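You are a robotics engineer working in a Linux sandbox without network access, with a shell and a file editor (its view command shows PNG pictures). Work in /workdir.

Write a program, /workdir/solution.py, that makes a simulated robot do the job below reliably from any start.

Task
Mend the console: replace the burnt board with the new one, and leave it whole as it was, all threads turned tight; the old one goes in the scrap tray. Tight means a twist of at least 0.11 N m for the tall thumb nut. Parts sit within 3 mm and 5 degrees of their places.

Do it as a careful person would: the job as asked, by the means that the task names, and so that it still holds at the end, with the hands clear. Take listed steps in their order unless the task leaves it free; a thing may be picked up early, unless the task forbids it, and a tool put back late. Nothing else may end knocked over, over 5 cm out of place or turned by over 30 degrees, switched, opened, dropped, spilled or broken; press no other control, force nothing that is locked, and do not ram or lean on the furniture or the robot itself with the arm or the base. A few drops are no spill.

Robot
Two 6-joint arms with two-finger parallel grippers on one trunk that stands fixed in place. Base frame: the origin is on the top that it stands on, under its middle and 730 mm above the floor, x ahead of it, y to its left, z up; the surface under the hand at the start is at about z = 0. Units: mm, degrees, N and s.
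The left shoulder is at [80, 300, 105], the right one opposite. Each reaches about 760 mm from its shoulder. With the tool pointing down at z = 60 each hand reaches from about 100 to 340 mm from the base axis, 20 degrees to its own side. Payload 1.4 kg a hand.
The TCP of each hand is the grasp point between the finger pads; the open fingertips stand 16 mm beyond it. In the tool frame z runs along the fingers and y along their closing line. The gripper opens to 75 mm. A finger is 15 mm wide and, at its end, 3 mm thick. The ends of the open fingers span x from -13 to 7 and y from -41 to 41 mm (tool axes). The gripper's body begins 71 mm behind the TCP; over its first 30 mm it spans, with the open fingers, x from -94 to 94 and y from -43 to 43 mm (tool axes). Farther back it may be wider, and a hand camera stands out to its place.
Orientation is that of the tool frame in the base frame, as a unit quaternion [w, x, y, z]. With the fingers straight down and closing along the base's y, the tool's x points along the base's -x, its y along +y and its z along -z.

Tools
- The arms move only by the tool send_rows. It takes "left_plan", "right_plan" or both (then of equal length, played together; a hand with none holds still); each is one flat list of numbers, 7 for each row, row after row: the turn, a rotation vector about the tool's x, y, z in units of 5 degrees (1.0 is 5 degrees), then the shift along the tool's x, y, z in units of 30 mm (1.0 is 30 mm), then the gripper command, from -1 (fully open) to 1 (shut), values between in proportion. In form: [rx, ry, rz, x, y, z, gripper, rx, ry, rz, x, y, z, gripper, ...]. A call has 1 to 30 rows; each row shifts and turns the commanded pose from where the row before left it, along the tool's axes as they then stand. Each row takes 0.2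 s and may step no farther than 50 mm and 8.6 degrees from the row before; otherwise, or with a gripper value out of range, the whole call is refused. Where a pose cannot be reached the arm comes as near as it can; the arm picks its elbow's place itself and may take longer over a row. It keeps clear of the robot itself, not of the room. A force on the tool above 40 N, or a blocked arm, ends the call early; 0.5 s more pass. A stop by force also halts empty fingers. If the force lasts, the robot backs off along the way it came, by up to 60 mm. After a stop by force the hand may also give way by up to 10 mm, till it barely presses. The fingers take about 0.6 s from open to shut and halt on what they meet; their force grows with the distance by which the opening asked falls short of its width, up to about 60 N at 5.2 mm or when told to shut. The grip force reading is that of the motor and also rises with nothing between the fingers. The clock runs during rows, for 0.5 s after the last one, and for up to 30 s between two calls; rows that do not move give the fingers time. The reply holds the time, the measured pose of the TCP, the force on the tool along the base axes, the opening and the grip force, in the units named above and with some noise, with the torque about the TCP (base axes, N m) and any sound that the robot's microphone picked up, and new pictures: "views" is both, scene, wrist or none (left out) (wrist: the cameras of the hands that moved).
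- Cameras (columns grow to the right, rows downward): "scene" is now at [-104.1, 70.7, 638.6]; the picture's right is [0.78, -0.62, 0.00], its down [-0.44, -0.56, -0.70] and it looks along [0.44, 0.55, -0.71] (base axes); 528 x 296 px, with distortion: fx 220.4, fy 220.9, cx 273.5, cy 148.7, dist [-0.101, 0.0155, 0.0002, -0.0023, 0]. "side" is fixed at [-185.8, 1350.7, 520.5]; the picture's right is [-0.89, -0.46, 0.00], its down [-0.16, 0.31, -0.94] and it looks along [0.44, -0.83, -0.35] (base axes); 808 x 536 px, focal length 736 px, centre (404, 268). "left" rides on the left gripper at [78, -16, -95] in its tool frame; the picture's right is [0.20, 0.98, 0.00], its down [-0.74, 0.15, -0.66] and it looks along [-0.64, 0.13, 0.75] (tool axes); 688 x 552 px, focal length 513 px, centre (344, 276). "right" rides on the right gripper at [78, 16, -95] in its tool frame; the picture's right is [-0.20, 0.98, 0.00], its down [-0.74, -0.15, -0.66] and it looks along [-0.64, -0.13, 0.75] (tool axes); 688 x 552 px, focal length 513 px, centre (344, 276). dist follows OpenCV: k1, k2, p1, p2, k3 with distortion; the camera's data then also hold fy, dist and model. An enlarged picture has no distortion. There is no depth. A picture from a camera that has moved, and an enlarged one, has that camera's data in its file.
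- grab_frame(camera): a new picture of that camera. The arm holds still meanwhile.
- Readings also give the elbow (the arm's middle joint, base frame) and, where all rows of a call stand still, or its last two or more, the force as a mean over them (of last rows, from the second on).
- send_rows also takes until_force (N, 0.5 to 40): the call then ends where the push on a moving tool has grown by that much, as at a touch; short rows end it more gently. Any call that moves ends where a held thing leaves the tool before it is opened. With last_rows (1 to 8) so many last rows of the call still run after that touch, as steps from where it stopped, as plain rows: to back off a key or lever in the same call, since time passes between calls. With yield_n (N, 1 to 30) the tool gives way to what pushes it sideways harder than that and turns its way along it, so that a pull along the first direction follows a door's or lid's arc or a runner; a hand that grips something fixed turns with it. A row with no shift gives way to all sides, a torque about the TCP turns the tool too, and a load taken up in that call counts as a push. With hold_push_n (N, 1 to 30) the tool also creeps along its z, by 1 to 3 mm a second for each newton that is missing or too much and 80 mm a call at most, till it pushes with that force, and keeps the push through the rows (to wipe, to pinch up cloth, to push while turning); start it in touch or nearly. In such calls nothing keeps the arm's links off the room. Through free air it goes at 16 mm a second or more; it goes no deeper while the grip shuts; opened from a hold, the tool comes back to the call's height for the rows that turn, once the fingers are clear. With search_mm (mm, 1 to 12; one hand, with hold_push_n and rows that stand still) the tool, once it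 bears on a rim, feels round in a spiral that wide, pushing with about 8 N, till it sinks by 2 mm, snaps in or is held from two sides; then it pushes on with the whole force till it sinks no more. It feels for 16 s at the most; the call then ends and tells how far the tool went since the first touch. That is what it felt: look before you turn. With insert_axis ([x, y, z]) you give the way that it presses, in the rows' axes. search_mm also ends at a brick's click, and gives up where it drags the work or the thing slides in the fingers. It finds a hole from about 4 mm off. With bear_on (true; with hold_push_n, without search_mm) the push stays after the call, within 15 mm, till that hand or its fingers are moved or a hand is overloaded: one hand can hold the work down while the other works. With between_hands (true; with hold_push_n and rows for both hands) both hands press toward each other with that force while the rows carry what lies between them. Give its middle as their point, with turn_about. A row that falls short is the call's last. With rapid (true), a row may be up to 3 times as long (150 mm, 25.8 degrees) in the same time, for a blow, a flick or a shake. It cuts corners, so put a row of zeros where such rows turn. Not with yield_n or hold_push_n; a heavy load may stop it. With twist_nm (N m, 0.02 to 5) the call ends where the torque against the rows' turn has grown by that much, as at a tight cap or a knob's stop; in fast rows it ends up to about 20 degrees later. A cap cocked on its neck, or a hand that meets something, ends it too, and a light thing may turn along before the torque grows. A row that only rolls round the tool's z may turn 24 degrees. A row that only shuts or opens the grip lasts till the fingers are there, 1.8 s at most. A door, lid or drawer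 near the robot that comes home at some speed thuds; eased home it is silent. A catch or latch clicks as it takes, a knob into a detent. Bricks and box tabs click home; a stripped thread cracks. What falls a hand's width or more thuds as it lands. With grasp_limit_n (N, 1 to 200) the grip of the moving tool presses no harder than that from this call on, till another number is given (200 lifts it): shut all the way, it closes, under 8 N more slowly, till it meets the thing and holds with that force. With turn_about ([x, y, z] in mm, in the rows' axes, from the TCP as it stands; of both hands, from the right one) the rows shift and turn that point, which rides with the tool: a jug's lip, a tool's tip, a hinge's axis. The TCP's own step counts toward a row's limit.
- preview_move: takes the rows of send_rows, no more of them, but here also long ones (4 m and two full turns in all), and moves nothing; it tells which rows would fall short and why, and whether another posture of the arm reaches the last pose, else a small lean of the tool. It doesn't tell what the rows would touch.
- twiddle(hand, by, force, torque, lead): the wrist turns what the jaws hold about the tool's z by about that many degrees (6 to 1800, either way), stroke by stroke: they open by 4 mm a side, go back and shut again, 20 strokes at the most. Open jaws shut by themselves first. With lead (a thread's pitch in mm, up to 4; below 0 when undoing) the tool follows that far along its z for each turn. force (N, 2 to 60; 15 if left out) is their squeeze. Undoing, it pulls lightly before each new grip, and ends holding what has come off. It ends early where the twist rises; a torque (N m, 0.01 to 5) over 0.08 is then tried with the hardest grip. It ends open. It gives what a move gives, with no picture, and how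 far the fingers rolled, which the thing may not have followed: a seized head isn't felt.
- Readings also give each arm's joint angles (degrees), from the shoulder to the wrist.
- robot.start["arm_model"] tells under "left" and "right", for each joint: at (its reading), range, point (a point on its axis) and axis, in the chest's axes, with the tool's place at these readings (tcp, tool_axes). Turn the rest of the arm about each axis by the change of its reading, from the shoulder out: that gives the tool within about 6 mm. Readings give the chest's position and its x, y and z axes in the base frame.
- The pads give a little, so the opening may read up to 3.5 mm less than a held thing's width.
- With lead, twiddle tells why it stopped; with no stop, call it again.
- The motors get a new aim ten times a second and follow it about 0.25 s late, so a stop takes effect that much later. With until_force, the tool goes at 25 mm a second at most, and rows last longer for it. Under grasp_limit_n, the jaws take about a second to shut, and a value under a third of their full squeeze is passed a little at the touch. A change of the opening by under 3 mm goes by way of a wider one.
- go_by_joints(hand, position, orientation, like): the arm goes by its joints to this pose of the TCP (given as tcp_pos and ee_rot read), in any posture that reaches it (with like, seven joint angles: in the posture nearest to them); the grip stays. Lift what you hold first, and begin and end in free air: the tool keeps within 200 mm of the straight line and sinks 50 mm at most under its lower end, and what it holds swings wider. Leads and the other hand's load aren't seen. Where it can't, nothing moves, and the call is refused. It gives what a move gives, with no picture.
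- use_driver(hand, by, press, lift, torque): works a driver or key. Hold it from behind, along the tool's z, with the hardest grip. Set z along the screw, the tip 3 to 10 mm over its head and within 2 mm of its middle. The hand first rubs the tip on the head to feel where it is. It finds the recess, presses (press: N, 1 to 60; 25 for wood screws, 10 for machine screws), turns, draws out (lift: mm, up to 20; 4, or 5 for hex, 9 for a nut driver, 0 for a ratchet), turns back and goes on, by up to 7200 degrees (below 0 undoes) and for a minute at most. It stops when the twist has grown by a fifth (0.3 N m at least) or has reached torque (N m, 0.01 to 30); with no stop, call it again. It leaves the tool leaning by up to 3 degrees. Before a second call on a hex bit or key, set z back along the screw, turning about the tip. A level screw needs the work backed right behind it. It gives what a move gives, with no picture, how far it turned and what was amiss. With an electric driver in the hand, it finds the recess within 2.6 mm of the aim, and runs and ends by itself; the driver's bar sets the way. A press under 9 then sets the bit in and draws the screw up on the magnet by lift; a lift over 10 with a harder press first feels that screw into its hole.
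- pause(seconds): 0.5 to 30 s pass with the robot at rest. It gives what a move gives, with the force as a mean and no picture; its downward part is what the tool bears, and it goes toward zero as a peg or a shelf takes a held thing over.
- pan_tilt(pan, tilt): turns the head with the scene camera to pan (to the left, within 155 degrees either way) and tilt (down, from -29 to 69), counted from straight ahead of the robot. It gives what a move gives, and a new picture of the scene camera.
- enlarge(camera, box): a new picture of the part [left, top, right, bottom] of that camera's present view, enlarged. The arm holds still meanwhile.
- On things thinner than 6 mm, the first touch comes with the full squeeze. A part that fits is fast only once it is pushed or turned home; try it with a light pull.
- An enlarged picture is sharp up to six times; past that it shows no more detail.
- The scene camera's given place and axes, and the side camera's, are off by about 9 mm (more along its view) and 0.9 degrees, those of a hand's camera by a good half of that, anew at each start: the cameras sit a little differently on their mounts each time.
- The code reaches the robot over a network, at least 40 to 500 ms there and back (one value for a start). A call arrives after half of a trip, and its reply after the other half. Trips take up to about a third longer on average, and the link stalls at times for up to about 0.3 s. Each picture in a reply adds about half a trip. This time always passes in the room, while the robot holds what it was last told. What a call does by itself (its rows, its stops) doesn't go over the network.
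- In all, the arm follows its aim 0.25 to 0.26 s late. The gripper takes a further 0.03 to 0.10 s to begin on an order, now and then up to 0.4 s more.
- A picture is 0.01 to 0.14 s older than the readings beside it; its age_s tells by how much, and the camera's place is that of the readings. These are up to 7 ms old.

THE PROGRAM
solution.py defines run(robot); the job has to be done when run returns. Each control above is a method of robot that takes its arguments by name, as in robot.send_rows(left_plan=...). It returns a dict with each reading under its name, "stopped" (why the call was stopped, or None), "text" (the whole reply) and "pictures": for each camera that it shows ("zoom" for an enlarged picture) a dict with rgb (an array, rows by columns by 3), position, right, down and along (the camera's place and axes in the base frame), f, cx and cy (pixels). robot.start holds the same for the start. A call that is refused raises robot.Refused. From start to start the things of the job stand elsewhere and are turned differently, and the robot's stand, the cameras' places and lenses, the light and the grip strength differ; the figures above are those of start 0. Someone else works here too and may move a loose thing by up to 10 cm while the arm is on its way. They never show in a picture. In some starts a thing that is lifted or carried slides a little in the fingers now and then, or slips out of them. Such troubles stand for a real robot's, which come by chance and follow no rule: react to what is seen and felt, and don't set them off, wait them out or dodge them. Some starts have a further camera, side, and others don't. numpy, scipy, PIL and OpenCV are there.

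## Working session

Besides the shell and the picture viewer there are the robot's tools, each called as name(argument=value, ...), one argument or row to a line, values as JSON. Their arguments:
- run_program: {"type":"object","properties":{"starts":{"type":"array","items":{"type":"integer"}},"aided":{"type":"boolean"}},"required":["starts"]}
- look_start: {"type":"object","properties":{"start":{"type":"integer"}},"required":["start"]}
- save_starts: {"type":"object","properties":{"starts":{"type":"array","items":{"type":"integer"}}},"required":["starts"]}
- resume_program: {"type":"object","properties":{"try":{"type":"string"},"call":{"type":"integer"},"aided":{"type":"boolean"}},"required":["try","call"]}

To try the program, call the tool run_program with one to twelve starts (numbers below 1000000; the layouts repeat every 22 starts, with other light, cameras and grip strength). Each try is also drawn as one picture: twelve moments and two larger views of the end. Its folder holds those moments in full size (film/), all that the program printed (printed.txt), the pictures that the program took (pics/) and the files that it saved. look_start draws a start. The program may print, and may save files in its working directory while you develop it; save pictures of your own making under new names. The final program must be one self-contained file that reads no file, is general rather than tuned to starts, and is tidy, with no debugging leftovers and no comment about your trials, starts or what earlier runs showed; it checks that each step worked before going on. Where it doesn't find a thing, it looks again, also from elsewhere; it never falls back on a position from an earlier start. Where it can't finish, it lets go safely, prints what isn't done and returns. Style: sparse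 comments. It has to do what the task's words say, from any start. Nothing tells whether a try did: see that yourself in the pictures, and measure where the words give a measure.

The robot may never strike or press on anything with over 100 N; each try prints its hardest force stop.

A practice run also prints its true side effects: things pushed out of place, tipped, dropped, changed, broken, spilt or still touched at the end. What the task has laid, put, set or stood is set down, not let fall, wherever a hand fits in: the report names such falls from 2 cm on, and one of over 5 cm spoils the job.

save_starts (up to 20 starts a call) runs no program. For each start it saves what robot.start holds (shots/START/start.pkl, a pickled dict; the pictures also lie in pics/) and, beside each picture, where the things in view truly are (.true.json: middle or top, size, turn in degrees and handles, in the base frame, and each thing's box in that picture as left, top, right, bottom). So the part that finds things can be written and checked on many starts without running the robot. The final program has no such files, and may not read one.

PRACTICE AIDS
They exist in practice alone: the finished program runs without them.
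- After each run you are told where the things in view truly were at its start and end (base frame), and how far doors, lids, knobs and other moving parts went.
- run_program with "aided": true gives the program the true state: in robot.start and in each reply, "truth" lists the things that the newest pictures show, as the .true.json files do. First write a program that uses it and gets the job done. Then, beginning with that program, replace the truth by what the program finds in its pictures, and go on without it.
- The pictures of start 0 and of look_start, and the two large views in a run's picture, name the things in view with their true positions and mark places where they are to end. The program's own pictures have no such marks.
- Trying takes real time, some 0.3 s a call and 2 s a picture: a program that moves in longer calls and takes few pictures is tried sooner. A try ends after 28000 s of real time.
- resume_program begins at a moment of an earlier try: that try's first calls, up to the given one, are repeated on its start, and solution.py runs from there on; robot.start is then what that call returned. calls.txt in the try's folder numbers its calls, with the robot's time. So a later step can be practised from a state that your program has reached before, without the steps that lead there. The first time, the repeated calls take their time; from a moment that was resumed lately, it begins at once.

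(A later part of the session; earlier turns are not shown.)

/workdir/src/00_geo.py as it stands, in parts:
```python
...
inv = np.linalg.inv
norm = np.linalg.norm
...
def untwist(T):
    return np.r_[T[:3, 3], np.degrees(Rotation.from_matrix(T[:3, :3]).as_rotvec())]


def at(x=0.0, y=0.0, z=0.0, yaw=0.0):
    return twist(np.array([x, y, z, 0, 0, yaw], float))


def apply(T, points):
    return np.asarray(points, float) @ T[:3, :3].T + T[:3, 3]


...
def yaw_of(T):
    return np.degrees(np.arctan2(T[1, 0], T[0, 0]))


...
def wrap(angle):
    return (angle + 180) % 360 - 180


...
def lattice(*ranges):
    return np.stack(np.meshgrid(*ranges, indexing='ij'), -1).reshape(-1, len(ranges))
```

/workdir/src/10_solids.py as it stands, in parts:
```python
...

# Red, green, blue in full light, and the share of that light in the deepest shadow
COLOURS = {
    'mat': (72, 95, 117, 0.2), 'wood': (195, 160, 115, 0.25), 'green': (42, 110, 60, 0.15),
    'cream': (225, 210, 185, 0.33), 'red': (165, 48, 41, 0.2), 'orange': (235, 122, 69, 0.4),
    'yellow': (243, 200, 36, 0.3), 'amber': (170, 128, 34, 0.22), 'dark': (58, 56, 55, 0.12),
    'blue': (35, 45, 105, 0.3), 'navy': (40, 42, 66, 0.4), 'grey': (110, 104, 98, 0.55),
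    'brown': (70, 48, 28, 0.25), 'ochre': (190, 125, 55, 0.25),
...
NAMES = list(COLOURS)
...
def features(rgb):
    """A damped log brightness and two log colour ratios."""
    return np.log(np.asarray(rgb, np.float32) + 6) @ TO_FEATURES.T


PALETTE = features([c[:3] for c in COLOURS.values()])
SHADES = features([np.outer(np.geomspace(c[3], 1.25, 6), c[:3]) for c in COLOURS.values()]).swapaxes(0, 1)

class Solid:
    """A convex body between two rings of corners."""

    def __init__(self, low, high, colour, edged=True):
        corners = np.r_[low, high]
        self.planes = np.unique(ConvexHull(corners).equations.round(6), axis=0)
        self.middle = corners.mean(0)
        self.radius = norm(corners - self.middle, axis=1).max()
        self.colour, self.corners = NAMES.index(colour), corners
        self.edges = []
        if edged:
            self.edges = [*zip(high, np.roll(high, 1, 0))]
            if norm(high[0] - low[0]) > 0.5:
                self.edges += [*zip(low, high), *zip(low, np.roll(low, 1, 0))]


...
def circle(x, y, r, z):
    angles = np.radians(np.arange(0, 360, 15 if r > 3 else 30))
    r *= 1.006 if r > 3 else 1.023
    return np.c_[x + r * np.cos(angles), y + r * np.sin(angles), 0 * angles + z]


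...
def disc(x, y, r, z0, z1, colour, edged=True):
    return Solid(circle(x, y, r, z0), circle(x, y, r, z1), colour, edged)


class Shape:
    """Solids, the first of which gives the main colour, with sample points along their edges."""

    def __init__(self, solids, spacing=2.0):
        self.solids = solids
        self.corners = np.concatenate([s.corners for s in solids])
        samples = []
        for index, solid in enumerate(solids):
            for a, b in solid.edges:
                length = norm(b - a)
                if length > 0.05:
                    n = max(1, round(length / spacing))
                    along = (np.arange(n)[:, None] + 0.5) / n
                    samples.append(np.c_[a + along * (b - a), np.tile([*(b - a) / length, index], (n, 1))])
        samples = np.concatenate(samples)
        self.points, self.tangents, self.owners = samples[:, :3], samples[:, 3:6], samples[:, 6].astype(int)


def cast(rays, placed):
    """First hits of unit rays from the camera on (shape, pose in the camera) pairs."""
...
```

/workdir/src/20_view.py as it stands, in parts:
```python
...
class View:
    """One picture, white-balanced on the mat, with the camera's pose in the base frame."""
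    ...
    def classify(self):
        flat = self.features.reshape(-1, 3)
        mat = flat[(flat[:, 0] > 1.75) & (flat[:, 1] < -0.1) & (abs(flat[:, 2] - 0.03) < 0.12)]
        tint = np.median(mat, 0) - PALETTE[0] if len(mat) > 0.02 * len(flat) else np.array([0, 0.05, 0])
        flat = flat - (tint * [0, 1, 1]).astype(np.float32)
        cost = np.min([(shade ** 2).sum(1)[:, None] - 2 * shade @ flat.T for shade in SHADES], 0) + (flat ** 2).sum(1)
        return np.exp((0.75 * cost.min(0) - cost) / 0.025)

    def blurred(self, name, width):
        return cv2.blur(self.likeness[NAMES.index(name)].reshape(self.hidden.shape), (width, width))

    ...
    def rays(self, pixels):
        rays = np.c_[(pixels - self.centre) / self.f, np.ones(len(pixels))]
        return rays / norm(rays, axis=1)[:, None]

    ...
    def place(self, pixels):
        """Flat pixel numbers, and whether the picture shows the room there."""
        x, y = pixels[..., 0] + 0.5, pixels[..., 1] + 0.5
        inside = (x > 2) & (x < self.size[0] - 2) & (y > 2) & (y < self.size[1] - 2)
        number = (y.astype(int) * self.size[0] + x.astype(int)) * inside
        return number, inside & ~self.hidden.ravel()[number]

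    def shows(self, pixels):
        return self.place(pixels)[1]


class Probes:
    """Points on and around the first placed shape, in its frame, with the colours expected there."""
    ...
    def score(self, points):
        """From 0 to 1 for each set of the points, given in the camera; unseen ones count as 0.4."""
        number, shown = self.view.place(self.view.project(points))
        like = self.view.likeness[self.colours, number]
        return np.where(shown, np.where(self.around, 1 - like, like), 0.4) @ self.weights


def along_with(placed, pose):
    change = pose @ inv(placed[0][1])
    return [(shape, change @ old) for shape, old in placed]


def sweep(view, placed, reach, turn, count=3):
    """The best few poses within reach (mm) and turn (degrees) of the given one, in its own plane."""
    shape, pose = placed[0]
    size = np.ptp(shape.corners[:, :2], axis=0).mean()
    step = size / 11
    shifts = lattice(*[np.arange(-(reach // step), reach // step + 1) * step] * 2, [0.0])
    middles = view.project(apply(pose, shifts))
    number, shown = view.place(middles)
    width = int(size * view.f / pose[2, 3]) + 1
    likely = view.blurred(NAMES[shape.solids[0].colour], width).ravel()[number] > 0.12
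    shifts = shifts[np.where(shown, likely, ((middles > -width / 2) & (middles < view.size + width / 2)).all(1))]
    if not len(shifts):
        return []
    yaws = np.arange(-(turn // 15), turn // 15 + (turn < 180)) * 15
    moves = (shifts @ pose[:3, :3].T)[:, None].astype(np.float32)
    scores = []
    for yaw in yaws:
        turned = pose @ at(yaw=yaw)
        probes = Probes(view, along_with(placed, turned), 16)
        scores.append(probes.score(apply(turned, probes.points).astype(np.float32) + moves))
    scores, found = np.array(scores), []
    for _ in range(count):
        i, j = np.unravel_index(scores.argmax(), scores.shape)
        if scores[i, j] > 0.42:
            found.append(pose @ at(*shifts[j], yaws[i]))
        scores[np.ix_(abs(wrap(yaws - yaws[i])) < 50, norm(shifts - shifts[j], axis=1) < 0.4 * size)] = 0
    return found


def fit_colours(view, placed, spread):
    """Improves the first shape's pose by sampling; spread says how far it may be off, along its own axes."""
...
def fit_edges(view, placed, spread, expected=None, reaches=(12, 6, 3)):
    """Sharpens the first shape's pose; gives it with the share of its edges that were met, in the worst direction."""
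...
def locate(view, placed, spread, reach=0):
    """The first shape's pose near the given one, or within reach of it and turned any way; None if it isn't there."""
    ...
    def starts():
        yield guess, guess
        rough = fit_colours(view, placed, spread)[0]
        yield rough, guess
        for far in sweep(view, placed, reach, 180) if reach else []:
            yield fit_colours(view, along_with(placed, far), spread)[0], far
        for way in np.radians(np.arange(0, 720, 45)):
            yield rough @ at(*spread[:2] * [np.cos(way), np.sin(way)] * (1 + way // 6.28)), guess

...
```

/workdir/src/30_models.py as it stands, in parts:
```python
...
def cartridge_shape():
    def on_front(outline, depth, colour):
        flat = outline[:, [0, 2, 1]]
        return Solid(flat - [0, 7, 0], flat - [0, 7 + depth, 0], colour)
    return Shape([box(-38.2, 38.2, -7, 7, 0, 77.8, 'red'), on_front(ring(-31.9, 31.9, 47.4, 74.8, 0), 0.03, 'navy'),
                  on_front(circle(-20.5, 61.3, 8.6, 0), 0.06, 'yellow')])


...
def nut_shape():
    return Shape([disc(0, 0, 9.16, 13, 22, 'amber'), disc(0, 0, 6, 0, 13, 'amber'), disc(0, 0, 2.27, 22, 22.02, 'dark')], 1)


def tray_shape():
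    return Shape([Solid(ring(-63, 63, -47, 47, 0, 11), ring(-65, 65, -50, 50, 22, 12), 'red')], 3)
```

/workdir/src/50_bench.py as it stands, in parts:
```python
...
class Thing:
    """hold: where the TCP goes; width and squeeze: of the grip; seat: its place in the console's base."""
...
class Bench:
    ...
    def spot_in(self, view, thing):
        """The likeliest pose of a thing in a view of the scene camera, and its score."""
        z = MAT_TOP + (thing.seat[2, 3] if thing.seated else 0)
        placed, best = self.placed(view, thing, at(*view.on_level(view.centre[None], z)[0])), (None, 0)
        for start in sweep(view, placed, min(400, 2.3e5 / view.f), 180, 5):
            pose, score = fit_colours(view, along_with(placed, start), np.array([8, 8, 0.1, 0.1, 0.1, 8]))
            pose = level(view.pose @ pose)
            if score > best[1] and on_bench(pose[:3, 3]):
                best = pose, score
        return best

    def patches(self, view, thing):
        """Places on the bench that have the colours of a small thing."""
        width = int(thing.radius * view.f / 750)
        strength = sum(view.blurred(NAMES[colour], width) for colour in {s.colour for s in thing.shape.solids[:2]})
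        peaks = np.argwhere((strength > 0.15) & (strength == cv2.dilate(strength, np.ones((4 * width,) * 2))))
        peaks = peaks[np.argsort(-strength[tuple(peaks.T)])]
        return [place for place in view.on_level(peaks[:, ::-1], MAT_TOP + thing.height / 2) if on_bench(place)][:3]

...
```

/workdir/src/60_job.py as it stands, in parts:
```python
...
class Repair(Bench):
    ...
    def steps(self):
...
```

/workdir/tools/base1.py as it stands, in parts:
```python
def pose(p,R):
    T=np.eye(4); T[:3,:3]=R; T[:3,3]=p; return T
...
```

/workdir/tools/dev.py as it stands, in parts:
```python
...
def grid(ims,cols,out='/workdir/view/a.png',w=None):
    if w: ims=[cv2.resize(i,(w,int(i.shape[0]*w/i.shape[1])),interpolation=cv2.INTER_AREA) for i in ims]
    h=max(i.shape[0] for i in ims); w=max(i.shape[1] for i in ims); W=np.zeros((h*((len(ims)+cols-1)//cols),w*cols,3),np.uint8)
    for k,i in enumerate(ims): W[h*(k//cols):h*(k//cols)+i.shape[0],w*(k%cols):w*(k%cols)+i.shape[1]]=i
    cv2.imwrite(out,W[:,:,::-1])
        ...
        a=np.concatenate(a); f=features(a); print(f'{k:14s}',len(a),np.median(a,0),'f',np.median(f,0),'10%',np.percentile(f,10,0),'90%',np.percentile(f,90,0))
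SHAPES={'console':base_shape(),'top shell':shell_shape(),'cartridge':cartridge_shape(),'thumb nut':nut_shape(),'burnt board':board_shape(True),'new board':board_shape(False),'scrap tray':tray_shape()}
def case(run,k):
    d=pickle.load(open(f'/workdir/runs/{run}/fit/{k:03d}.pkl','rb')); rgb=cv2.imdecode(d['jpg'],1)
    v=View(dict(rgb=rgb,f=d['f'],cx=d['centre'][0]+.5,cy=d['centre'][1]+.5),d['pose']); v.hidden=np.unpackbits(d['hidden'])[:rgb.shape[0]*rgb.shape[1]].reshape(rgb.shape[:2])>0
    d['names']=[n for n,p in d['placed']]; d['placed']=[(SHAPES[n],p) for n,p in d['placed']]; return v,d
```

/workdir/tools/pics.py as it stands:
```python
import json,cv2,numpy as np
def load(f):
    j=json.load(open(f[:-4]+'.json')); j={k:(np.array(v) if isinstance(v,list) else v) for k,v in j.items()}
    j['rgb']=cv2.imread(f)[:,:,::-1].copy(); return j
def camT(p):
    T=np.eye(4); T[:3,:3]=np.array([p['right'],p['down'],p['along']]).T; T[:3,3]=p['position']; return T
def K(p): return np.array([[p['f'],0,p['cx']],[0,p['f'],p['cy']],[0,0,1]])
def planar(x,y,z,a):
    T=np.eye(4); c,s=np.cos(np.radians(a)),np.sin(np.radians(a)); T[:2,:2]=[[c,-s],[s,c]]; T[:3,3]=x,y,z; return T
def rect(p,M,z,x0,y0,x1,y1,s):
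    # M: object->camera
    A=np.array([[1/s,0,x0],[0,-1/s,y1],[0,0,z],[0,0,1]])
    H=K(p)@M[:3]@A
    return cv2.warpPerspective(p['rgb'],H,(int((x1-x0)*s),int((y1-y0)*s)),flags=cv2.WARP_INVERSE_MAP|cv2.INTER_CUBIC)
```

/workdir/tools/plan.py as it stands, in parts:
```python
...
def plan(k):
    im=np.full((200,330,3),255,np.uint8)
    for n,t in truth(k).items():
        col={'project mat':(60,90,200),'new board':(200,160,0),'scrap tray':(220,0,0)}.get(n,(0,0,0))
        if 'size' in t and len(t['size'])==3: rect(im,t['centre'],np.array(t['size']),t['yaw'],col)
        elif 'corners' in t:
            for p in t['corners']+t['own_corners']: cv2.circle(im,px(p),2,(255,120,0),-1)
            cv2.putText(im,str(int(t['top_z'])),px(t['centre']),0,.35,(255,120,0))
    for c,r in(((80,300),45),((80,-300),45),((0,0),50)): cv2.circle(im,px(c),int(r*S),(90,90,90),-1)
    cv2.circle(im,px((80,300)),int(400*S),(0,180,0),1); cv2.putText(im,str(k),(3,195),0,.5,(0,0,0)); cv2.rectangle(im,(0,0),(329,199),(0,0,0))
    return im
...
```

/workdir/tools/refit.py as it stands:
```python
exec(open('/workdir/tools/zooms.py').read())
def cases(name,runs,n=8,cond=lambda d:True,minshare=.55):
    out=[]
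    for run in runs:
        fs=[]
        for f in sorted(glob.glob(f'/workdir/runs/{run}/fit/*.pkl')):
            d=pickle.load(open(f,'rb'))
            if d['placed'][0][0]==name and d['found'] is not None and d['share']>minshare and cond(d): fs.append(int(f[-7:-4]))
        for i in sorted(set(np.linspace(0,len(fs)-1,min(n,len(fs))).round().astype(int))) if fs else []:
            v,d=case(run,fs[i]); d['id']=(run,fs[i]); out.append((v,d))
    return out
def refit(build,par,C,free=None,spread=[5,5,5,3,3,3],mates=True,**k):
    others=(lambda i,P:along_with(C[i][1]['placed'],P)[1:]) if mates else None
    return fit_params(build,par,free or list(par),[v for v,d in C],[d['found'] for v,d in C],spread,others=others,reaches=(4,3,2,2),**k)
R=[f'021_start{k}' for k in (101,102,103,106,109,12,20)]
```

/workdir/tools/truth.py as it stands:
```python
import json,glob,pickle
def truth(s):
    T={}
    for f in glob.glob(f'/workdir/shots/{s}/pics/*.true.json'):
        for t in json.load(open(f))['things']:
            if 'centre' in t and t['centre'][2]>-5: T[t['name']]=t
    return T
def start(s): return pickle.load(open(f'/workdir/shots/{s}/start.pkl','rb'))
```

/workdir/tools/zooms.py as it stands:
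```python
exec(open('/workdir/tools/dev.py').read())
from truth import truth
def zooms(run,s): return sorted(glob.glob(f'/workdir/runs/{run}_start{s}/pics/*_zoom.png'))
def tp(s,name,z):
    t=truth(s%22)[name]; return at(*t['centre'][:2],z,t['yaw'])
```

View /workdir/view/a.jpg

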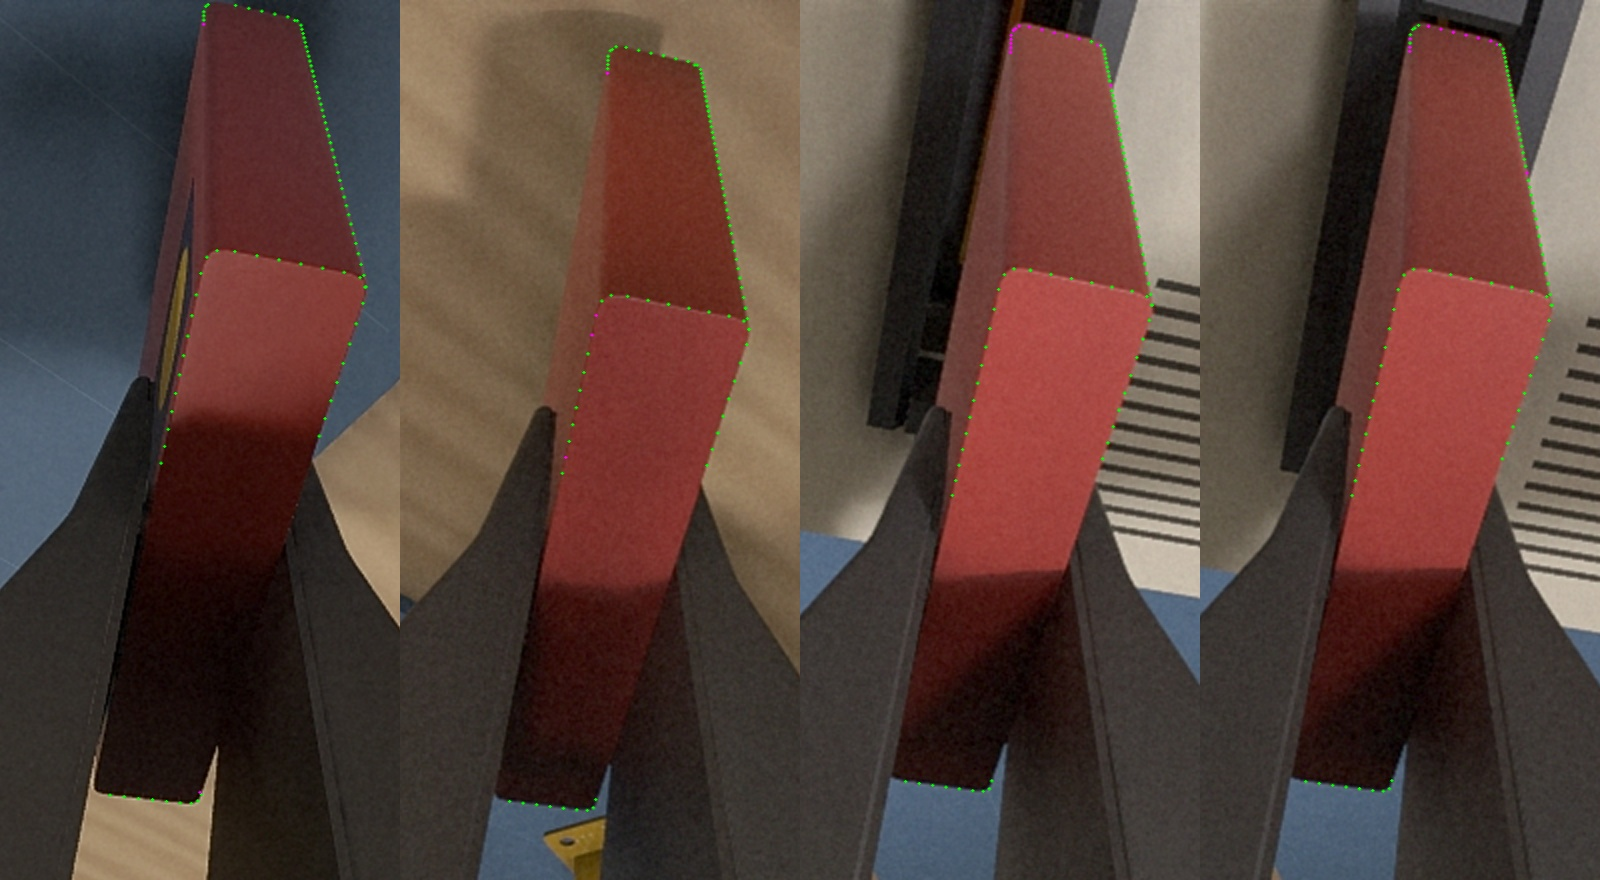

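```bash
cd /workdir; export OMP_NUM_THREADS=1; sed -i "s/Shape(\[box(-38.2, 38.2, -7, 7, 0, 77.8, 'red'),/Shape([box(-38, 38, -7, 7, 0, 78, 'red', 1.4),/" src/30_models.py; cat > /tmp/g.py <<'E'
exec(open('/workdir/tools/refit.py').read())
import time
ims=[]
for run,k in(('021_start12',27),('021_start12',29),('021_start103',46)):
    v,d=case(run,k); pl=d['placed']; t=time.time()
    S=sweep(v,pl,120,180); print(run,k,len(S),time.time()-t)
    for s in S:
        p,sc=fit_colours(v,along_with(pl,s),d['spread']); e,sh=fit_edges(v,along_with(pl,p),d['spread'],s)
        print(untwist(inv(pl[0][1])@s),untwist(inv(s)@p),round(sc,2),untwist(inv(s)@e),round(sh,2))
    cl=np.array([c[:3] for c in COLOURS.values()])[v.likeness.argmax(0)].reshape(v.rgb.shape).astype(np.uint8)
    if k!=29: ims+=[v.rgb,cl]
    if k==46: c=v.rgb[165:185,325:340].reshape(-1,3); print(c.mean(0))
grid(ims,2,'/workdir/view/a.jpg',w=600)
E
python3 /tmp/g.py
```

```text
021_start12 27 3 0.15819382667541504
[-86.36 -54.55   0.    -0.     0.    30.  ] [-7.57  1.05  1.26  0.03 -0.46  0.29] 0.48 [-0.    2.53  0.37  0.08  0.   -0.02] 0.0
[-113.64  -59.09    0.      0.     -0.    120.  ] [ 0.76 -1.11 -0.49 -0.25  0.48 -0.8 ] 0.49 [-0.27  0.92  0.55 -0.15 -0.27  0.95] 0.01
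[-109.09  -63.64    0.     -0.      0.     30.  ] [ 7.38 -0.23 -0.86  0.06 -0.09  0.4 ] 0.49 [ 0.    0.88  0.11  0.02 -0.    0.02] 0.0
021_start12 29 3 0.14769816398620605
[-100.    -45.45    0.      0.      0.     30.  ] [-2.46 -2.96  0.11 -0.03 -0.09 -0.22] 0.49 [ 0.91 -1.03 -0.33 -0.05  0.06 -0.17] 0.05
[-113.64  -50.      0.      0.      0.    120.  ] [ 2.18  3.59  0.12 -0.04  0.66 -1.23] 0.48 [ 2.39  1.54  0.74 -0.12 -0.2   0.47] 0.04
[-118.18  -54.55    0.      0.      0.     30.  ] [ 9.26 -2.54 -1.65  0.02 -0.17  2.22] 0.49 [-2.07 -1.87  0.24  0.06 -0.06 -0.18] 0.03
021_start103 46 3 0.3999214172363281
[  23.46    6.7     0.      0.     -0.   -180.  ] [-0.57  2.72 -0.25  0.01 -0.01 -1.82] 0.51 [ 0.  0.  0. -0.  0. -0.] 0.0
[  23.46    6.7     0.      0.     -0.   -120.  ] [ 2.04  1.71  0.66  0.03  0.03 -1.94] 0.51 [ 0.  0.  0.  0.  0. -0.] 0.0
[ 23.46   6.7    0.    -0.    -0.   -60.  ] [ 2.61 -1.41 -0.06 -0.01  0.   -0.13] 0.5 [ 0.  0.  0.  0.  0. -0.] 0.0
[250.7  240.32 144.87]
```

View /workdir/view/a.jpg

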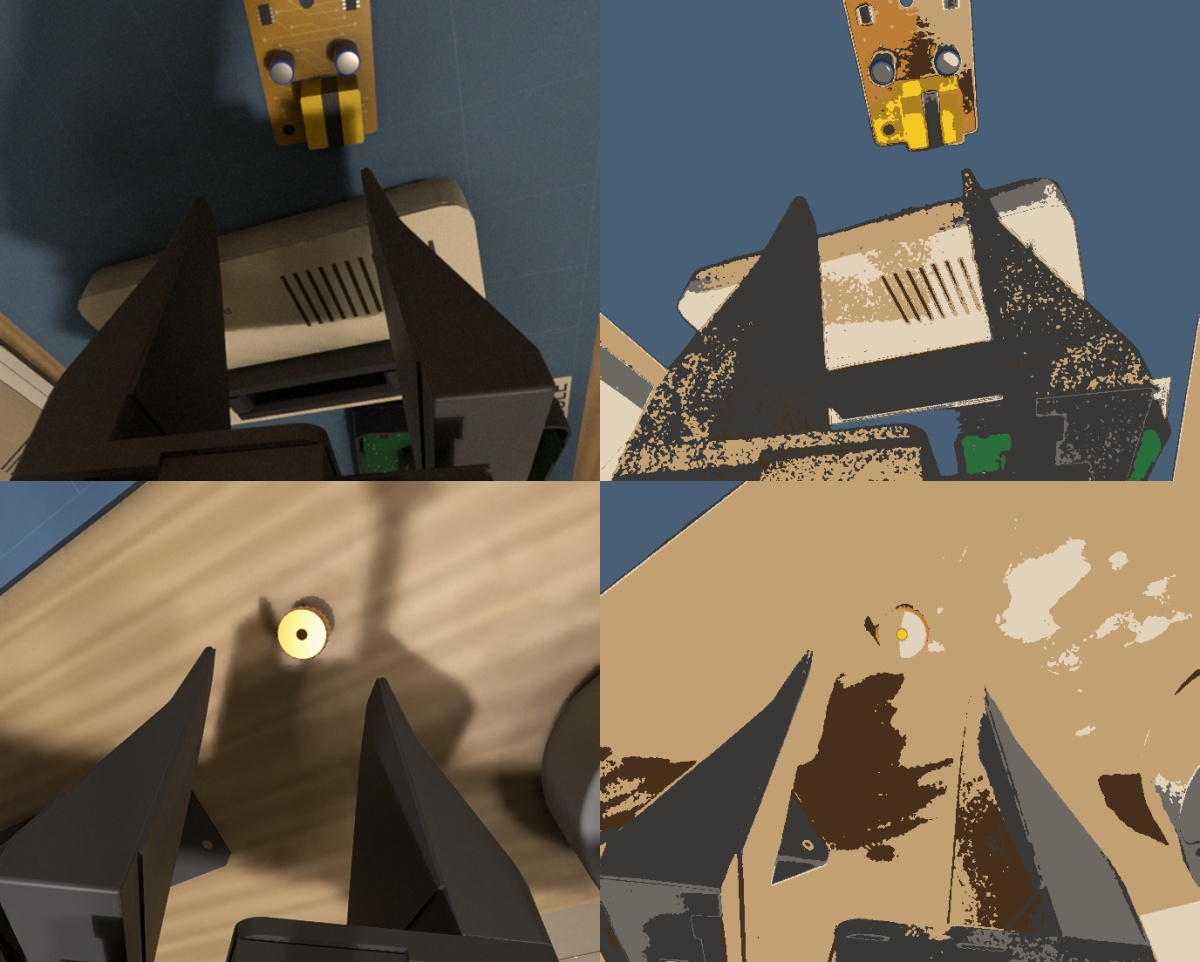

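```bash
cd /workdir; export OMP_NUM_THREADS=1; cat > /tmp/g.py <<'E'
exec(open('/workdir/tools/refit.py').read())
R2=R+['021_start5','018_start0','017_start5']
S={}
rng=np.random.default_rng(0)
def tint(v):
    flat=v.features.reshape(-1,3); mat = flat[(flat[:, 0] > 1.75) & (flat[:, 1] < -0.1) & (abs(flat[:, 2] - 0.03) < 0.12)]
    return (np.median(mat, 0) - PALETTE[0] if len(mat) > 0.02 * len(flat) else np.array([0, 0.05, 0]))*[0,1,1]
T=[]
for name,n in(('new board',8),('thumb nut',8),('console',5),('top shell',4),('cartridge',3),('burnt board',2)):
  for v,d in cases(name,R2,n,minshare=.5):
    pl=along_with(d['placed'],d['found']); px=rng.uniform(0,1,(14000,2))*v.size
    px=px[v.shows(px)]; res=[cast(v.rays(px+o),pl) for o in([0,0],[3,3],[-3,-3],[3,-3],[-3,3])]
    _,nrm,col,item,own=res[0]; ok=np.all([(r[3]==item)&(r[4]==own) for r in res],0)&(item>=0)
    F=v.features.reshape(-1,3)[v.place(px)[0]]-tint(v); T.append((d['id'][0],*tint(v)[1:]))
    up=nrm@v.pose[2,:3]>.7
    for i in np.unique(item[ok]):
        for c in np.unique(col[ok&(item==i)]):
            for u in(0,1):
                m=np.flatnonzero(ok&(item==i)&(col==c)&(up==u))[:60]
                if len(m): S.setdefault((d['names'][i],NAMES[c],u),[]).append(F[m])
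S={k:np.concatenate(x) for k,x in S.items()}; pickle.dump(S,open('/tmp/cols.pkl','wb'))
for r in R2: t=np.array([x[1:] for x in T if x[0]==r]); print(r,t.mean(0),t.std(0))
E
python3 /tmp/g.py; cat > /tmp/h.py <<'E'
exec(open('/workdir/tools/dev.py').read())
S=pickle.load(open('/tmp/cols.pkl','rb'))
keys=[('new board','amber',1),('new board','yellow',1),('new board','yellow',0),('thumb nut','amber',1),('thumb nut','amber',0),('burnt board','amber',1),('console','green',1),('top shell','cream',1),('cartridge','red',1),('console','dark',0)]
ims=[]
for k in keys:
    im=np.full((460,320,3),255,np.uint8); F=S[k]
    A=lambda f:(int(70+f[1]*130),int(230-(f[0]-1)*130)); B=lambda f:(int(70+f[1]*130),int(400-f[2]*170))
    for f in F[:3000]: cv2.circle(im,A(f),0,(0,0,0)); cv2.circle(im,B(f),0,(0,0,0))
    for i,n in enumerate(NAMES):
        for m in(A,B):
            cv2.polylines(im,[np.array([m(f) for f in SHADES[:,i]])],False,COLOURS[n][:3],3 if n==k[1] else 1)
    cv2.putText(im,str(k),(2,12),0,.45,(0,0,200)); cv2.rectangle(im,(0,0),(319,459),(0,0,0)); ims.append(im)
grid(ims,5)
E
python3 /tmp/h.py
```

```text
021_start101 [ 0.04 -0.01] [0.01 0.  ]
021_start102 [ 0.01 -0.02] [0.01 0.  ]
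021_start103 [ 0.03 -0.01] [0.01 0.  ]
021_start106 [ 0.06 -0.  ] [0.01 0.  ]
021_start109 [-0.01  0.01] [0.01 0.  ]
021_start12 [0.11 0.01] [0.01 0.  ]
021_start20 [0.1  0.01] [0.02 0.  ]
021_start5 [-0.   -0.03] [0. 0.]
018_start0 [ 0.13 -0.01] [0.01 0.  ]
017_start5 [ 0.01 -0.03] [0.01 0.  ]
```

View /workdir/view/a.png

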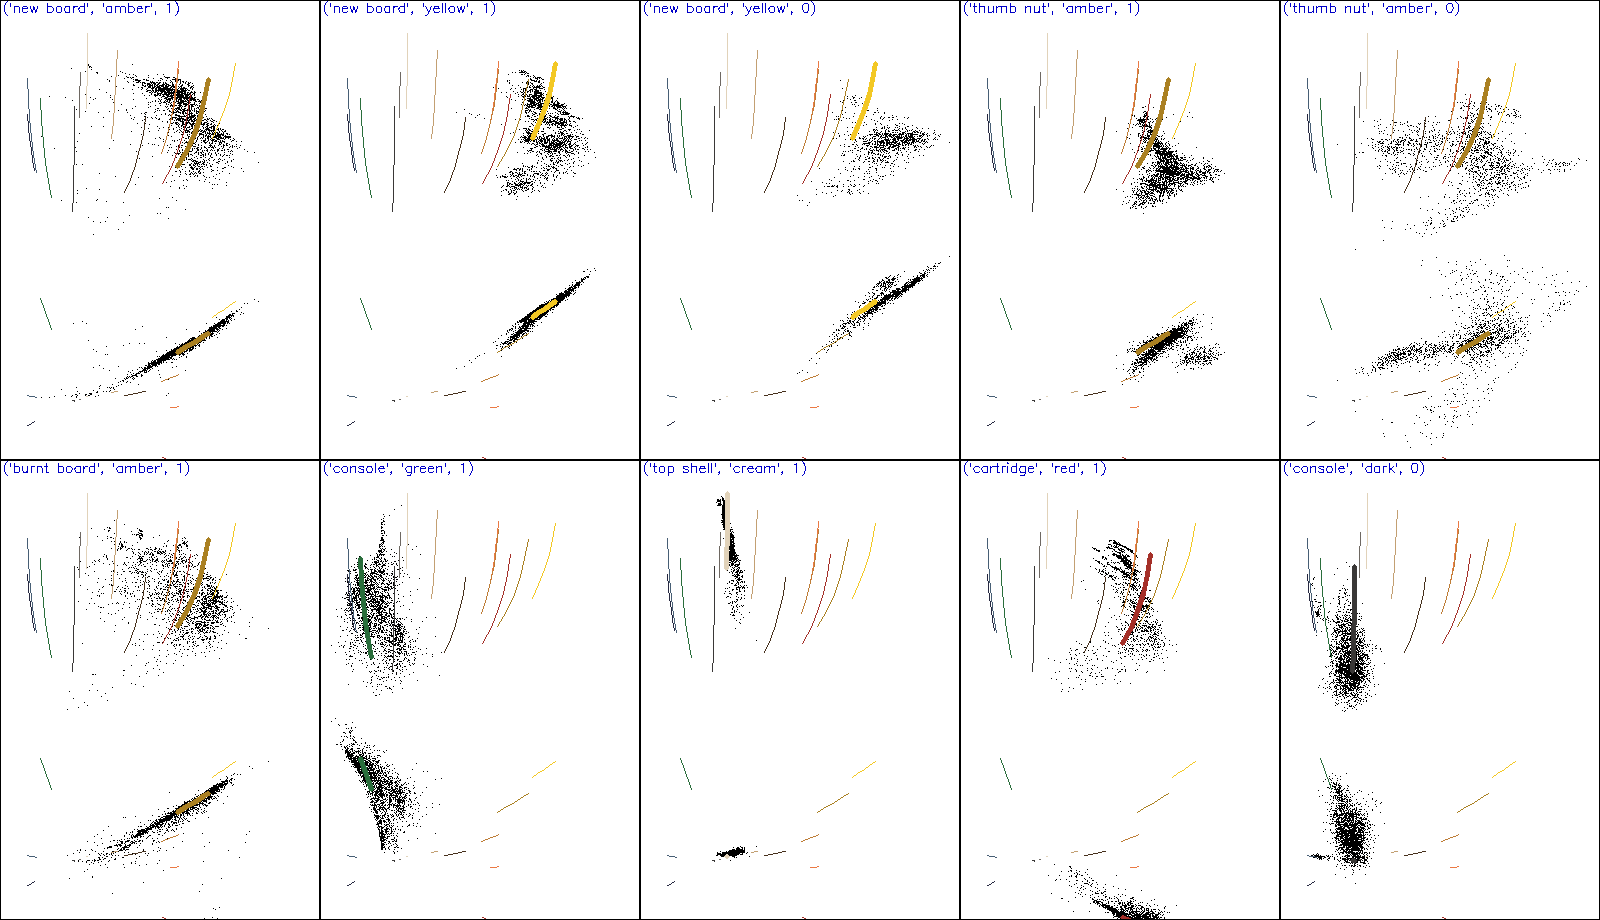

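```bash
cd /workdir; export OMP_NUM_THREADS=1; python3 - <<'E'
p='src/10_solids.py'; s=open(p).read()
a=s.index("# Red, green"); b=s.index("class Solid")
s=s[:a]+'''# Red, green, blue; the least and the most light that it is seen in; the white that its sheen may add
COLOURS = {
    'mat': (72, 95, 117, 0.2, 1.25, 0), 'wood': (195, 160, 115, 0.25, 1.25, 0), 'green': (42, 110, 60, 0.1, 1.25, 40),
    'cream': (225, 210, 185, 0.25, 1.25, 0), 'red': (165, 48, 41, 0.15, 1.25, 35), 'orange': (235, 122, 69, 0.4, 1.25, 0),
    'yellow': (243, 200, 36, 0.12, 1.1, 45), 'amber': (170, 128, 34, 0.12, 2.4, 42), 'dark': (58, 56, 55, 0.1, 1.25, 0),
    'blue': (35, 45, 105, 0.3, 1.25, 0), 'navy': (40, 42, 66, 0.4, 1.25, 0), 'grey': (110, 104, 98, 0.55, 1.25, 0),
    'brown': (70, 48, 28, 0.25, 1.25, 0), 'ochre': (190, 125, 55, 0.25, 1.25, 0),
}
NAMES = list(COLOURS)
TO_FEATURES = np.array([[0.15, 0.15, 0.15], [0.707, 0, -0.707], [-0.408, 0.816, -0.408]], np.float32)
FEATURE_STEPS = np.arange(0.8, 2.55, 0.05), np.arange(-1.2, 2.4, 0.03), np.arange(-1.1, 1.2, 0.03)


def features(rgb):
    """A damped log brightness and two log colour ratios."""
    return np.log(np.asarray(rgb, np.float32) + 6) @ TO_FEATURES.T


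def likeness_table():
    """How like each colour each point of a grid over the features is."""
    grid, costs = np.float32(lattice(*FEATURE_STEPS)), []
    for *rgb, least, most, sheen in COLOURS.values():
        light, white = lattice(np.geomspace(least, most, 9), np.unique(np.linspace(-0.6, 1, 7) * sheen)).T[..., None]
        shades = features(np.minimum(light * (rgb + white), 255))
        costs.append(((shades ** 2).sum(1)[:, None] - 2 * shades @ grid.T).min(0) + (grid ** 2).sum(1))
    return np.exp((0.75 * np.min(costs, 0) - costs) / 0.025)


PALETTE = features([c[:3] for c in COLOURS.values()])
LIKENESS = likeness_table()


'''+s[b:]
open(p,'w').write(s)
p='src/20_view.py'; s=open(p).read()
a=s.index("        flat = flat - (tint"); b=s.index("    def blurred")
s=s[:a]+'''        index = [np.rint((f - steps[0]) / (steps[1] - steps[0])).astype(int) for f, steps in zip((flat - tint * [0, 1, 1]).T, FEATURE_STEPS)]
        return LIKENESS[:, np.ravel_multi_index(index, [len(steps) for steps in FEATURE_STEPS], mode='clip')]

'''+s[b:]
open(p,'w').write(s)
E
ls runs/*/pics/*_zoom.png | cut -d/ -f2 | uniq -c | tr '\n' ' ' | sed 's/  */ /g'
cat > tools/reg_head.py <<'E'
exec(open('/workdir/tools/zooms.py').read())
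import time
class B(Bench):
    def __init__(s):
        s.base=Thing('console',SHAPES['console'],seat=(0,0,0)); s.shell=Thing('top shell',SHAPES['top shell'],seat=(0,0,24)); s.cartridge=Thing('cartridge',SHAPES['cartridge'],seat=(0,24,12))
        s.nut=s.old=None; s.new=Thing('new board',SHAPES['new board']); s.tray=Thing('scrap tray',tray_shape()); s.things=[s.base,s.shell,s.cartridge,s.new,s.tray]
        for t in s.things[:3]: t.seated=True
b=B()
for run in sys.argv[1:]:
    s=int(run.split('start')[1]); out=[]
    for f in zooms(*run.split('_start'))[:4]:
        v=View(load(f)); wide=v.f<1500
        for t,z in((b.shell,30),(b.tray,6)) if wide else ((b.new,6),):
            p,sc=b.spot_in(v,t); T=tp(s,t.name,z)
            if p is not None and sc>.4: out.append(f"{t.name[-5:]} {sc:.2f} d{norm((p-T)[:2,3]):.0f}/{wrap(yaw_of(p)-yaw_of(T)):.0f}")
        if wide:
            ps=[round(norm(p[:2]-tp(s,'new board',6)[:2,3])) for p in b.patches(v,b.new)]
            if ps: out.append(f'P{ps}')
    print(run[4:],' | '.join(out))
E
python3 -c "
import json,glob
print([round(json.load(open(f)).get('f',0)) for f in sorted(glob.glob('runs/021_start5/pics/*_zoom.json'))])"; time python3 tools/reg_head.py $(ls runs | grep "^021\|^017\|^016")
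```

```text
 5 003_start0 1 004_start0 4 005_start0 3 006_start0 3 007_start0 2 011_start4 7 015_start0 7 015_start1 6 015_start12 7 015_start14 7 015_start15 7 015_start20 7 015_start5 7 015_start9 7 016_start0 4 016_start12 6 016_start20 4 016_start5 4 017_start0 6 017_start12 4 017_start5 8 021_start101 4 021_start102 8 021_start103 4 021_start106 4 021_start109 8 021_start12 4 021_start20 4 021_start5 [568, 568, 1631, 568]
start0 shell 0.73 d12/1 |  tray 0.57 d335/-47 | P[10, 212, 304] | shell 0.77 d10/-1 |  tray 0.62 d345/105 | P[1, 617, 266] | shell 0.45 d309/-160 | P[21, 232] | shell 0.74 d11/-0 | P[11, 219, 304]
start12 shell 0.84 d27/2 |  tray 0.80 d22/-72 | P[29, 213, 550] | shell 0.84 d23/0 |  tray 0.93 d28/3 | P[409, 642, 298] | shell 0.52 d325/169 |  tray 0.49 d536/64 | P[18] | shell 0.57 d281/151 | P[36, 649]
start20 shell 0.85 d34/-1 |  tray 0.92 d25/2 | P[34, 237, 292] | shell 0.76 d33/-2 |  tray 0.89 d32/-1 | P[297, 450] | board 0.80 d28/-1 | shell 0.54 d284/155 |  tray 0.86 d30/2
start5 shell 0.75 d12/1 |  tray 0.55 d315/-67 | P[32, 157, 166] | shell 0.68 d18/-3 |  tray 0.63 d43/-97 | P[318, 230, 357] | board 0.85 d14/-1 | shell 0.55 d257/-1 | P[306, 245]
start0 shell 0.74 d12/1 |  tray 0.59 d363/-103 | P[10, 212, 304] | shell 0.76 d11/-0 |  tray 0.95 d10/2 | P[1, 268, 127] | shell 0.48 d327/-155 |  tray 0.51 d457/12 | P[20, 227] | shell 0.55 d319/-168 |  tray 0.49 d174/-102 | P[4, 231, 580]
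start12 shell 0.81 d26/0 |  tray 0.79 d25/-4 | P[30, 212, 407] | shell 0.84 d23/-3 |  tray 0.93 d26/1 | P[656, 409, 556] | shell 0.53 d317/172 |  tray 0.52 d445/-22 | P[17] | shell 0.55 d9/54 | P[36, 619, 612]
start5 shell 0.75 d14/1 |  tray 0.56 d316/121 | P[32, 154, 166] | shell 0.72 d18/-1 |  tray 0.97 d17/-179 | P[318, 317, 316] | board 0.85 d14/-0 | shell 0.53 d34/156 | P[308]
start101 shell 0.73 d20/-1 |  tray 0.58 d319/92 | P[21, 305, 495] | shell 0.74 d18/-1 |  tray 0.96 d19/-179 | P[24, 275] | shell 0.50 d362/9 |  tray 0.52 d295/58 | P[19] |  tray 0.47 d382/158 | P[21, 313]
start102 shell 0.73 d10/2 |  tray 0.45 d596/-112 | P[22, 392, 471] | shell 0.72 d9/-2 |  tray 0.96 d10/-178 | P[8, 245, 146] | board 0.82 d10/0 | shell 0.53 d398/103 |  tray 0.52 d40/-180 | P[20, 404, 403]
start103 shell 0.77 d9/-1 |  tray 0.96 d7/-179 | P[10, 438, 305] | shell 0.75 d24/3 |  tray 0.98 d15/2 | P[2, 335] | shell 0.49 d460/-60 |  tray 0.62 d38/-143 | P[5] | shell 0.50 d321/176 |  tray 0.85 d21/-178 | P[1]
start106 shell 0.78 d10/1 | P[27, 214, 478] | shell 0.79 d10/-1 |  tray 0.95 d20/8 | P[30, 228, 229] | shell 0.46 d241/-159 | P[18, 188, 135] | shell 0.58 d13/0 | P[30, 148, 224]
start109 shell 0.75 d29/-1 | P[38, 316, 364] | shell 0.75 d34/-0 |  tray 0.94 d35/3 | P[42, 179] | shell 0.54 d80/100 |  tray 0.45 d440/-50 | P[42, 182, 181] | shell 0.49 d355/-130 |  tray 0.49 d55/35 | P[49, 189]
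start12 shell 0.81 d26/0 |  tray 0.79 d25/-4 | P[30, 212, 407] | shell 0.84 d23/-0 |  tray 0.94 d27/-179 | P[657, 410, 556] | shell 0.53 d311/170 |  tray 0.52 d505/64 | P[18] | shell 0.55 d338/-14 | P[36, 619, 612]
start20 shell 0.81 d36/1 |  tray 0.93 d25/-178 | P[34, 233, 291] | shell 0.76 d33/-2 |  tray 0.89 d31/-178 | P[293, 450] | board 0.82 d28/-2 |  tray 0.88 d29/7 | P[284]
start5 shell 0.79 d11/-1 |  tray 0.57 d316/121 | P[32, 154, 166] | shell 0.72 d12/-0 |  tray 0.95 d18/1 | P[321, 370] | board 0.86 d14/-1 | shell 0.52 d42/153 | P[306, 245]
real	0m49.537s
user	0m49.051s
sys	0m0.418s
```

```bash
cd /workdir; export OMP_NUM_THREADS=1; sed -i 's/wide=v.f<1500/wide=v.f<900/' tools/reg_head.py; python3 tools/reg_head.py $(ls runs | grep "^021\|^015") | grep -o "board [^|]*" | tr '\n' ';'; echo
python3 - <<'E'
p='src/20_view.py'; s=open(p).read()
s=s.replace("    yaws = np.arange(-(turn // 15), turn // 15 + (turn < 180)) * 15\n","    yaws = np.arange(0, shape.period, 15)\n")
s=s.replace("def sweep(view, placed, reach, turn, count=3):\n    \"\"\"The best few poses within reach (mm) and turn (degrees) of the given one, in its own plane.\"\"\"","def sweep(view, placed, reach, count=4):\n    \"\"\"The best few poses within reach (mm) of the given one, in its own plane.\"\"\"")
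s=s.replace("sweep(view, placed, reach, 180)","sweep(view, placed, reach)")
open(p,'w').write(s)
p='src/10_solids.py'; s=open(p).read()
s=s.replace("""    def __init__(self, solids, spacing=2.0):
        self.solids = solids
""","""    def __init__(self, solids, spacing=2.0, period=360):
        self.solids, self.period = solids, period
""")
open(p,'w').write(s)
p='src/30_models.py'; s=open(p).read()
s=s.replace("22.02, 'dark')], 1)","22.02, 'dark')], 1, period=1)").replace("'red')], 3)","'red')], 3, period=180)")
open(p,'w').write(s)
p='src/50_bench.py'; s=open(p).read()
s=s.replace("view.f), 180, 5)","view.f), 5)")
open(p,'w').write(s)
E
cat > tools/reg_hand.py <<'E'
exec(open('/workdir/tools/refit.py').read())
import time
rng=np.random.default_rng(1)
for name in sys.argv[1:]:
    free=lambda d: d['spread'][0]>4
    C=cases(name,R+['021_start5','018_start0'],3,cond=free,minshare=.5); res=[]; t=time.time(); sc=[]
    for v,d in C:
        pl=along_with(d['placed'],d['found']); T,sh=locate(v,pl,d['spread'])
        if T is None: res.append(f"LOST{d['id']}"); continue
        pl=along_with(pl,T); pr=Probes(v,pl); sc.append((pr.score(apply(T,pr.points)),sh))
        a=rng.uniform(0,6.28); G=T@at(70*np.cos(a),70*np.sin(a),rng.normal(0,2),rng.uniform(-180,180))
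        p,sh=locate(v,along_with(pl,G),d['spread'],130)
        e=None if p is None else untwist(inv(T)@p)
        res.append(f"none{d['id']}" if e is None else 'ok' if norm(e[:3])<3 and (abs(e[5])<3 or 'nut' in name) else f"BAD{d['id']}{e.round()} {sh:.2f}")
    print(name,len(C),round((time.time()-t)/len(C),1),'s',res.count('ok'),[r for r in res if r!='ok'],'colour,share',np.percentile(sc,[0,10,50],axis=0).T.ravel())
E
python3 tools/reg_hand.py "new board" "thumb nut" & python3 tools/reg_hand.py console "top shell" cartridge; wait
cat > /tmp/g.py <<'E'
exec(open('/workdir/tools/refit.py').read())
for run,k in(('021_start12',27),('021_start12',29),('021_start103',46),('021_start103',47),('021_start103',48),('021_start101',104),('021_start102',44),('021_start106',49),('021_start103',44)):
    v,d=case(run,k); pl=d['placed']; p,sh=locate(v,pl,d['spread'],d['reach']); print(run,k,None if p is None else untwist(inv(pl[0][1])@p),sh)
E
python3 /tmp/g.py
```

```text
board 0.83 d16/-2 ;board 0.82 d10/0 ;board 0.82 d12/1 ;board 0.83 d13/2 ;board 0.82 d37/1 ;board 0.80 d24/2 ;board 0.82 d28/-2 ;board 0.86 d14/-1 ;
new board 13 0.7 s 11 ["none('021_start101', 27)", "none('018_start0', 1)"] colour,share [0.62 0.67 0.79 0.74 0.82 0.89]
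thumb nut 15 0.5 s 15 [] colour,share [0.65 0.74 0.77 0.59 0.6  0.64]
console 24 1.4 s 12 ["none('021_start101', 72)", "none('021_start102', 40)", "none('021_start102', 72)", "none('021_start103', 9)", "none('021_start103', 19)", "none('021_start106', 8)", "none('021_start106', 83)", "none('021_start109', 9)", "none('021_start12', 9)", "none('021_start12', 15)", "none('021_start20', 15)", "none('018_start0', 2)"] colour,share [0.5  0.53 0.57 0.53 0.61 0.76]
top shell 24 0.7 s 17 ["none('021_start101', 6)", "none('021_start101', 135)", "none('021_start102', 84)", "none('021_start103', 8)", "none('021_start20', 0)", "BAD('021_start20', 2)[  0.  48.  -0.  -0.   0. 180.] 0.50", "none('021_start20', 8)"] colour,share [0.62 0.63 0.67 0.67 0.76 0.92]
cartridge 6 0.3 s 3 ["BAD('021_start101', 4)[  0.   0.  -0.  -0.  -0. 180.] 0.90", "BAD('021_start109', 4)[ -0.  -0.  -0.   0.   0. 180.] 0.92", "BAD('021_start12', 4)[   0.    0.   -0.    0.   -0. -180.] 0.79"] colour,share [0.74 0.74 0.8  0.73 0.8  0.88]
021_start12 27 [ 16.35 -28.78   1.27  -2.87  -0.95  -1.66] 0.7160223599794213
021_start12 29 [ 13.56 -24.54   0.16  -2.18  -0.07  -1.37] 0.7295854351463942
021_start103 46 [-14.36   9.5   -3.14   0.     0.    -2.09] 0.6003236636724074
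021_start103 47 None 0.5
021_start103 48 None 0.5
021_start101 104 [ 0.64 -0.49 -0.21  0.09  0.41 -0.25] 0.8714838437197008
021_start102 44 [-0.03 -0.04  0.02 -0.17  0.38 -0.03] 0.8754290847195031
021_start106 49 [-0.39 -0.44  0.27 -0.14  0.19  0.07] 0.8771375785372675
021_start103 44 [ 0.71 -0.21  0.    0.24  0.15 -0.28] 0.8353789675443866
```

```bash
cd /workdir; export OMP_NUM_THREADS=1; cat > /tmp/g.py <<'E'
exec(open('/workdir/tools/refit.py').read())
hole=disc(0,0,2.27,22,22.02,'dark')
V={'cur':nut_shape(),
 'ribs':Shape([disc(0,0,9.16,21.98,22,'amber'),disc(0,0,9.5,13.5,21,'amber'),disc(0,0,9.1,21,21.98,'amber',edged=False),disc(0,0,6,0,13.5,'amber'),hole],1,1),
 'top':Shape([disc(0,0,9.16,21.98,22,'amber'),disc(0,0,9.15,13,21.98,'amber',edged=False),disc(0,0,6,0,13,'amber'),hole],1,1),
 'r5.7':Shape([disc(0,0,9.16,21.98,22,'amber'),disc(0,0,9.15,13,21.98,'amber',edged=False),disc(0,0,5.7,0,13,'amber'),hole],1,1),
 'cone':Shape([Solid(circle(0,0,9.5,14),circle(0,0,9.16,22),'amber'),disc(0,0,6,0,14,'amber'),hole],1,1)}
for free in(1,0):
  C=cases('thumb nut',R+['018_start0'],12,cond=lambda d:(d['spread'][0]>4)==free,minshare=.5)
  for n,S in V.items():
    out=[]
    for v,d in C:
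        P=d['placed'][0][1]; p,sh=locate(v,[(S,P)],d['spread'])
        out.append([sh,*(untwist(inv(P)@p)[:3] if p is not None else [np.nan]*3)])
    o=np.array(out); print(free,n,len(C),np.percentile(o[:,0],[0,10,50]),np.nanmean(o[:,1:],0),np.nanstd(o[:,1:],0))
E
python3 /tmp/g.py
```

```text
1 cur 17 [0.57 0.58 0.64] [-0.25  1.04  1.53] [2.26 1.81 1.42]
1 ribs 17 [0.5  0.55 0.68] [-0.1   0.92  1.11] [2.2  1.64 1.36]
1 top 17 [0.53 0.63 0.76] [-0.18  0.94  1.27] [2.28 1.67 1.4 ]
1 r5.7 17 [0.5  0.59 0.74] [-0.32  1.24  1.9 ] [2.3  1.91 1.55]
1 cone 17 [0.59 0.61 0.68] [-0.24  1.07  1.56] [2.23 1.85 1.38]
0 cur 12 [0.59 0.63 0.76] [-0.5   0.22  0.62] [0.56 0.37 0.77]
0 ribs 12 [0.56 0.65 0.75] [-0.5   0.21  0.61] [0.54 0.37 0.76]
0 top 12 [0.65 0.72 0.8 ] [-0.49  0.2   0.59] [0.54 0.37 0.76]
0 r5.7 12 [0.54 0.55 0.67] [-0.72  0.15  0.78] [0.74 0.3  0.69]
0 cone 12 [0.5  0.59 0.72] [-0.57  0.21  0.62] [0.52 0.39 0.79]
```

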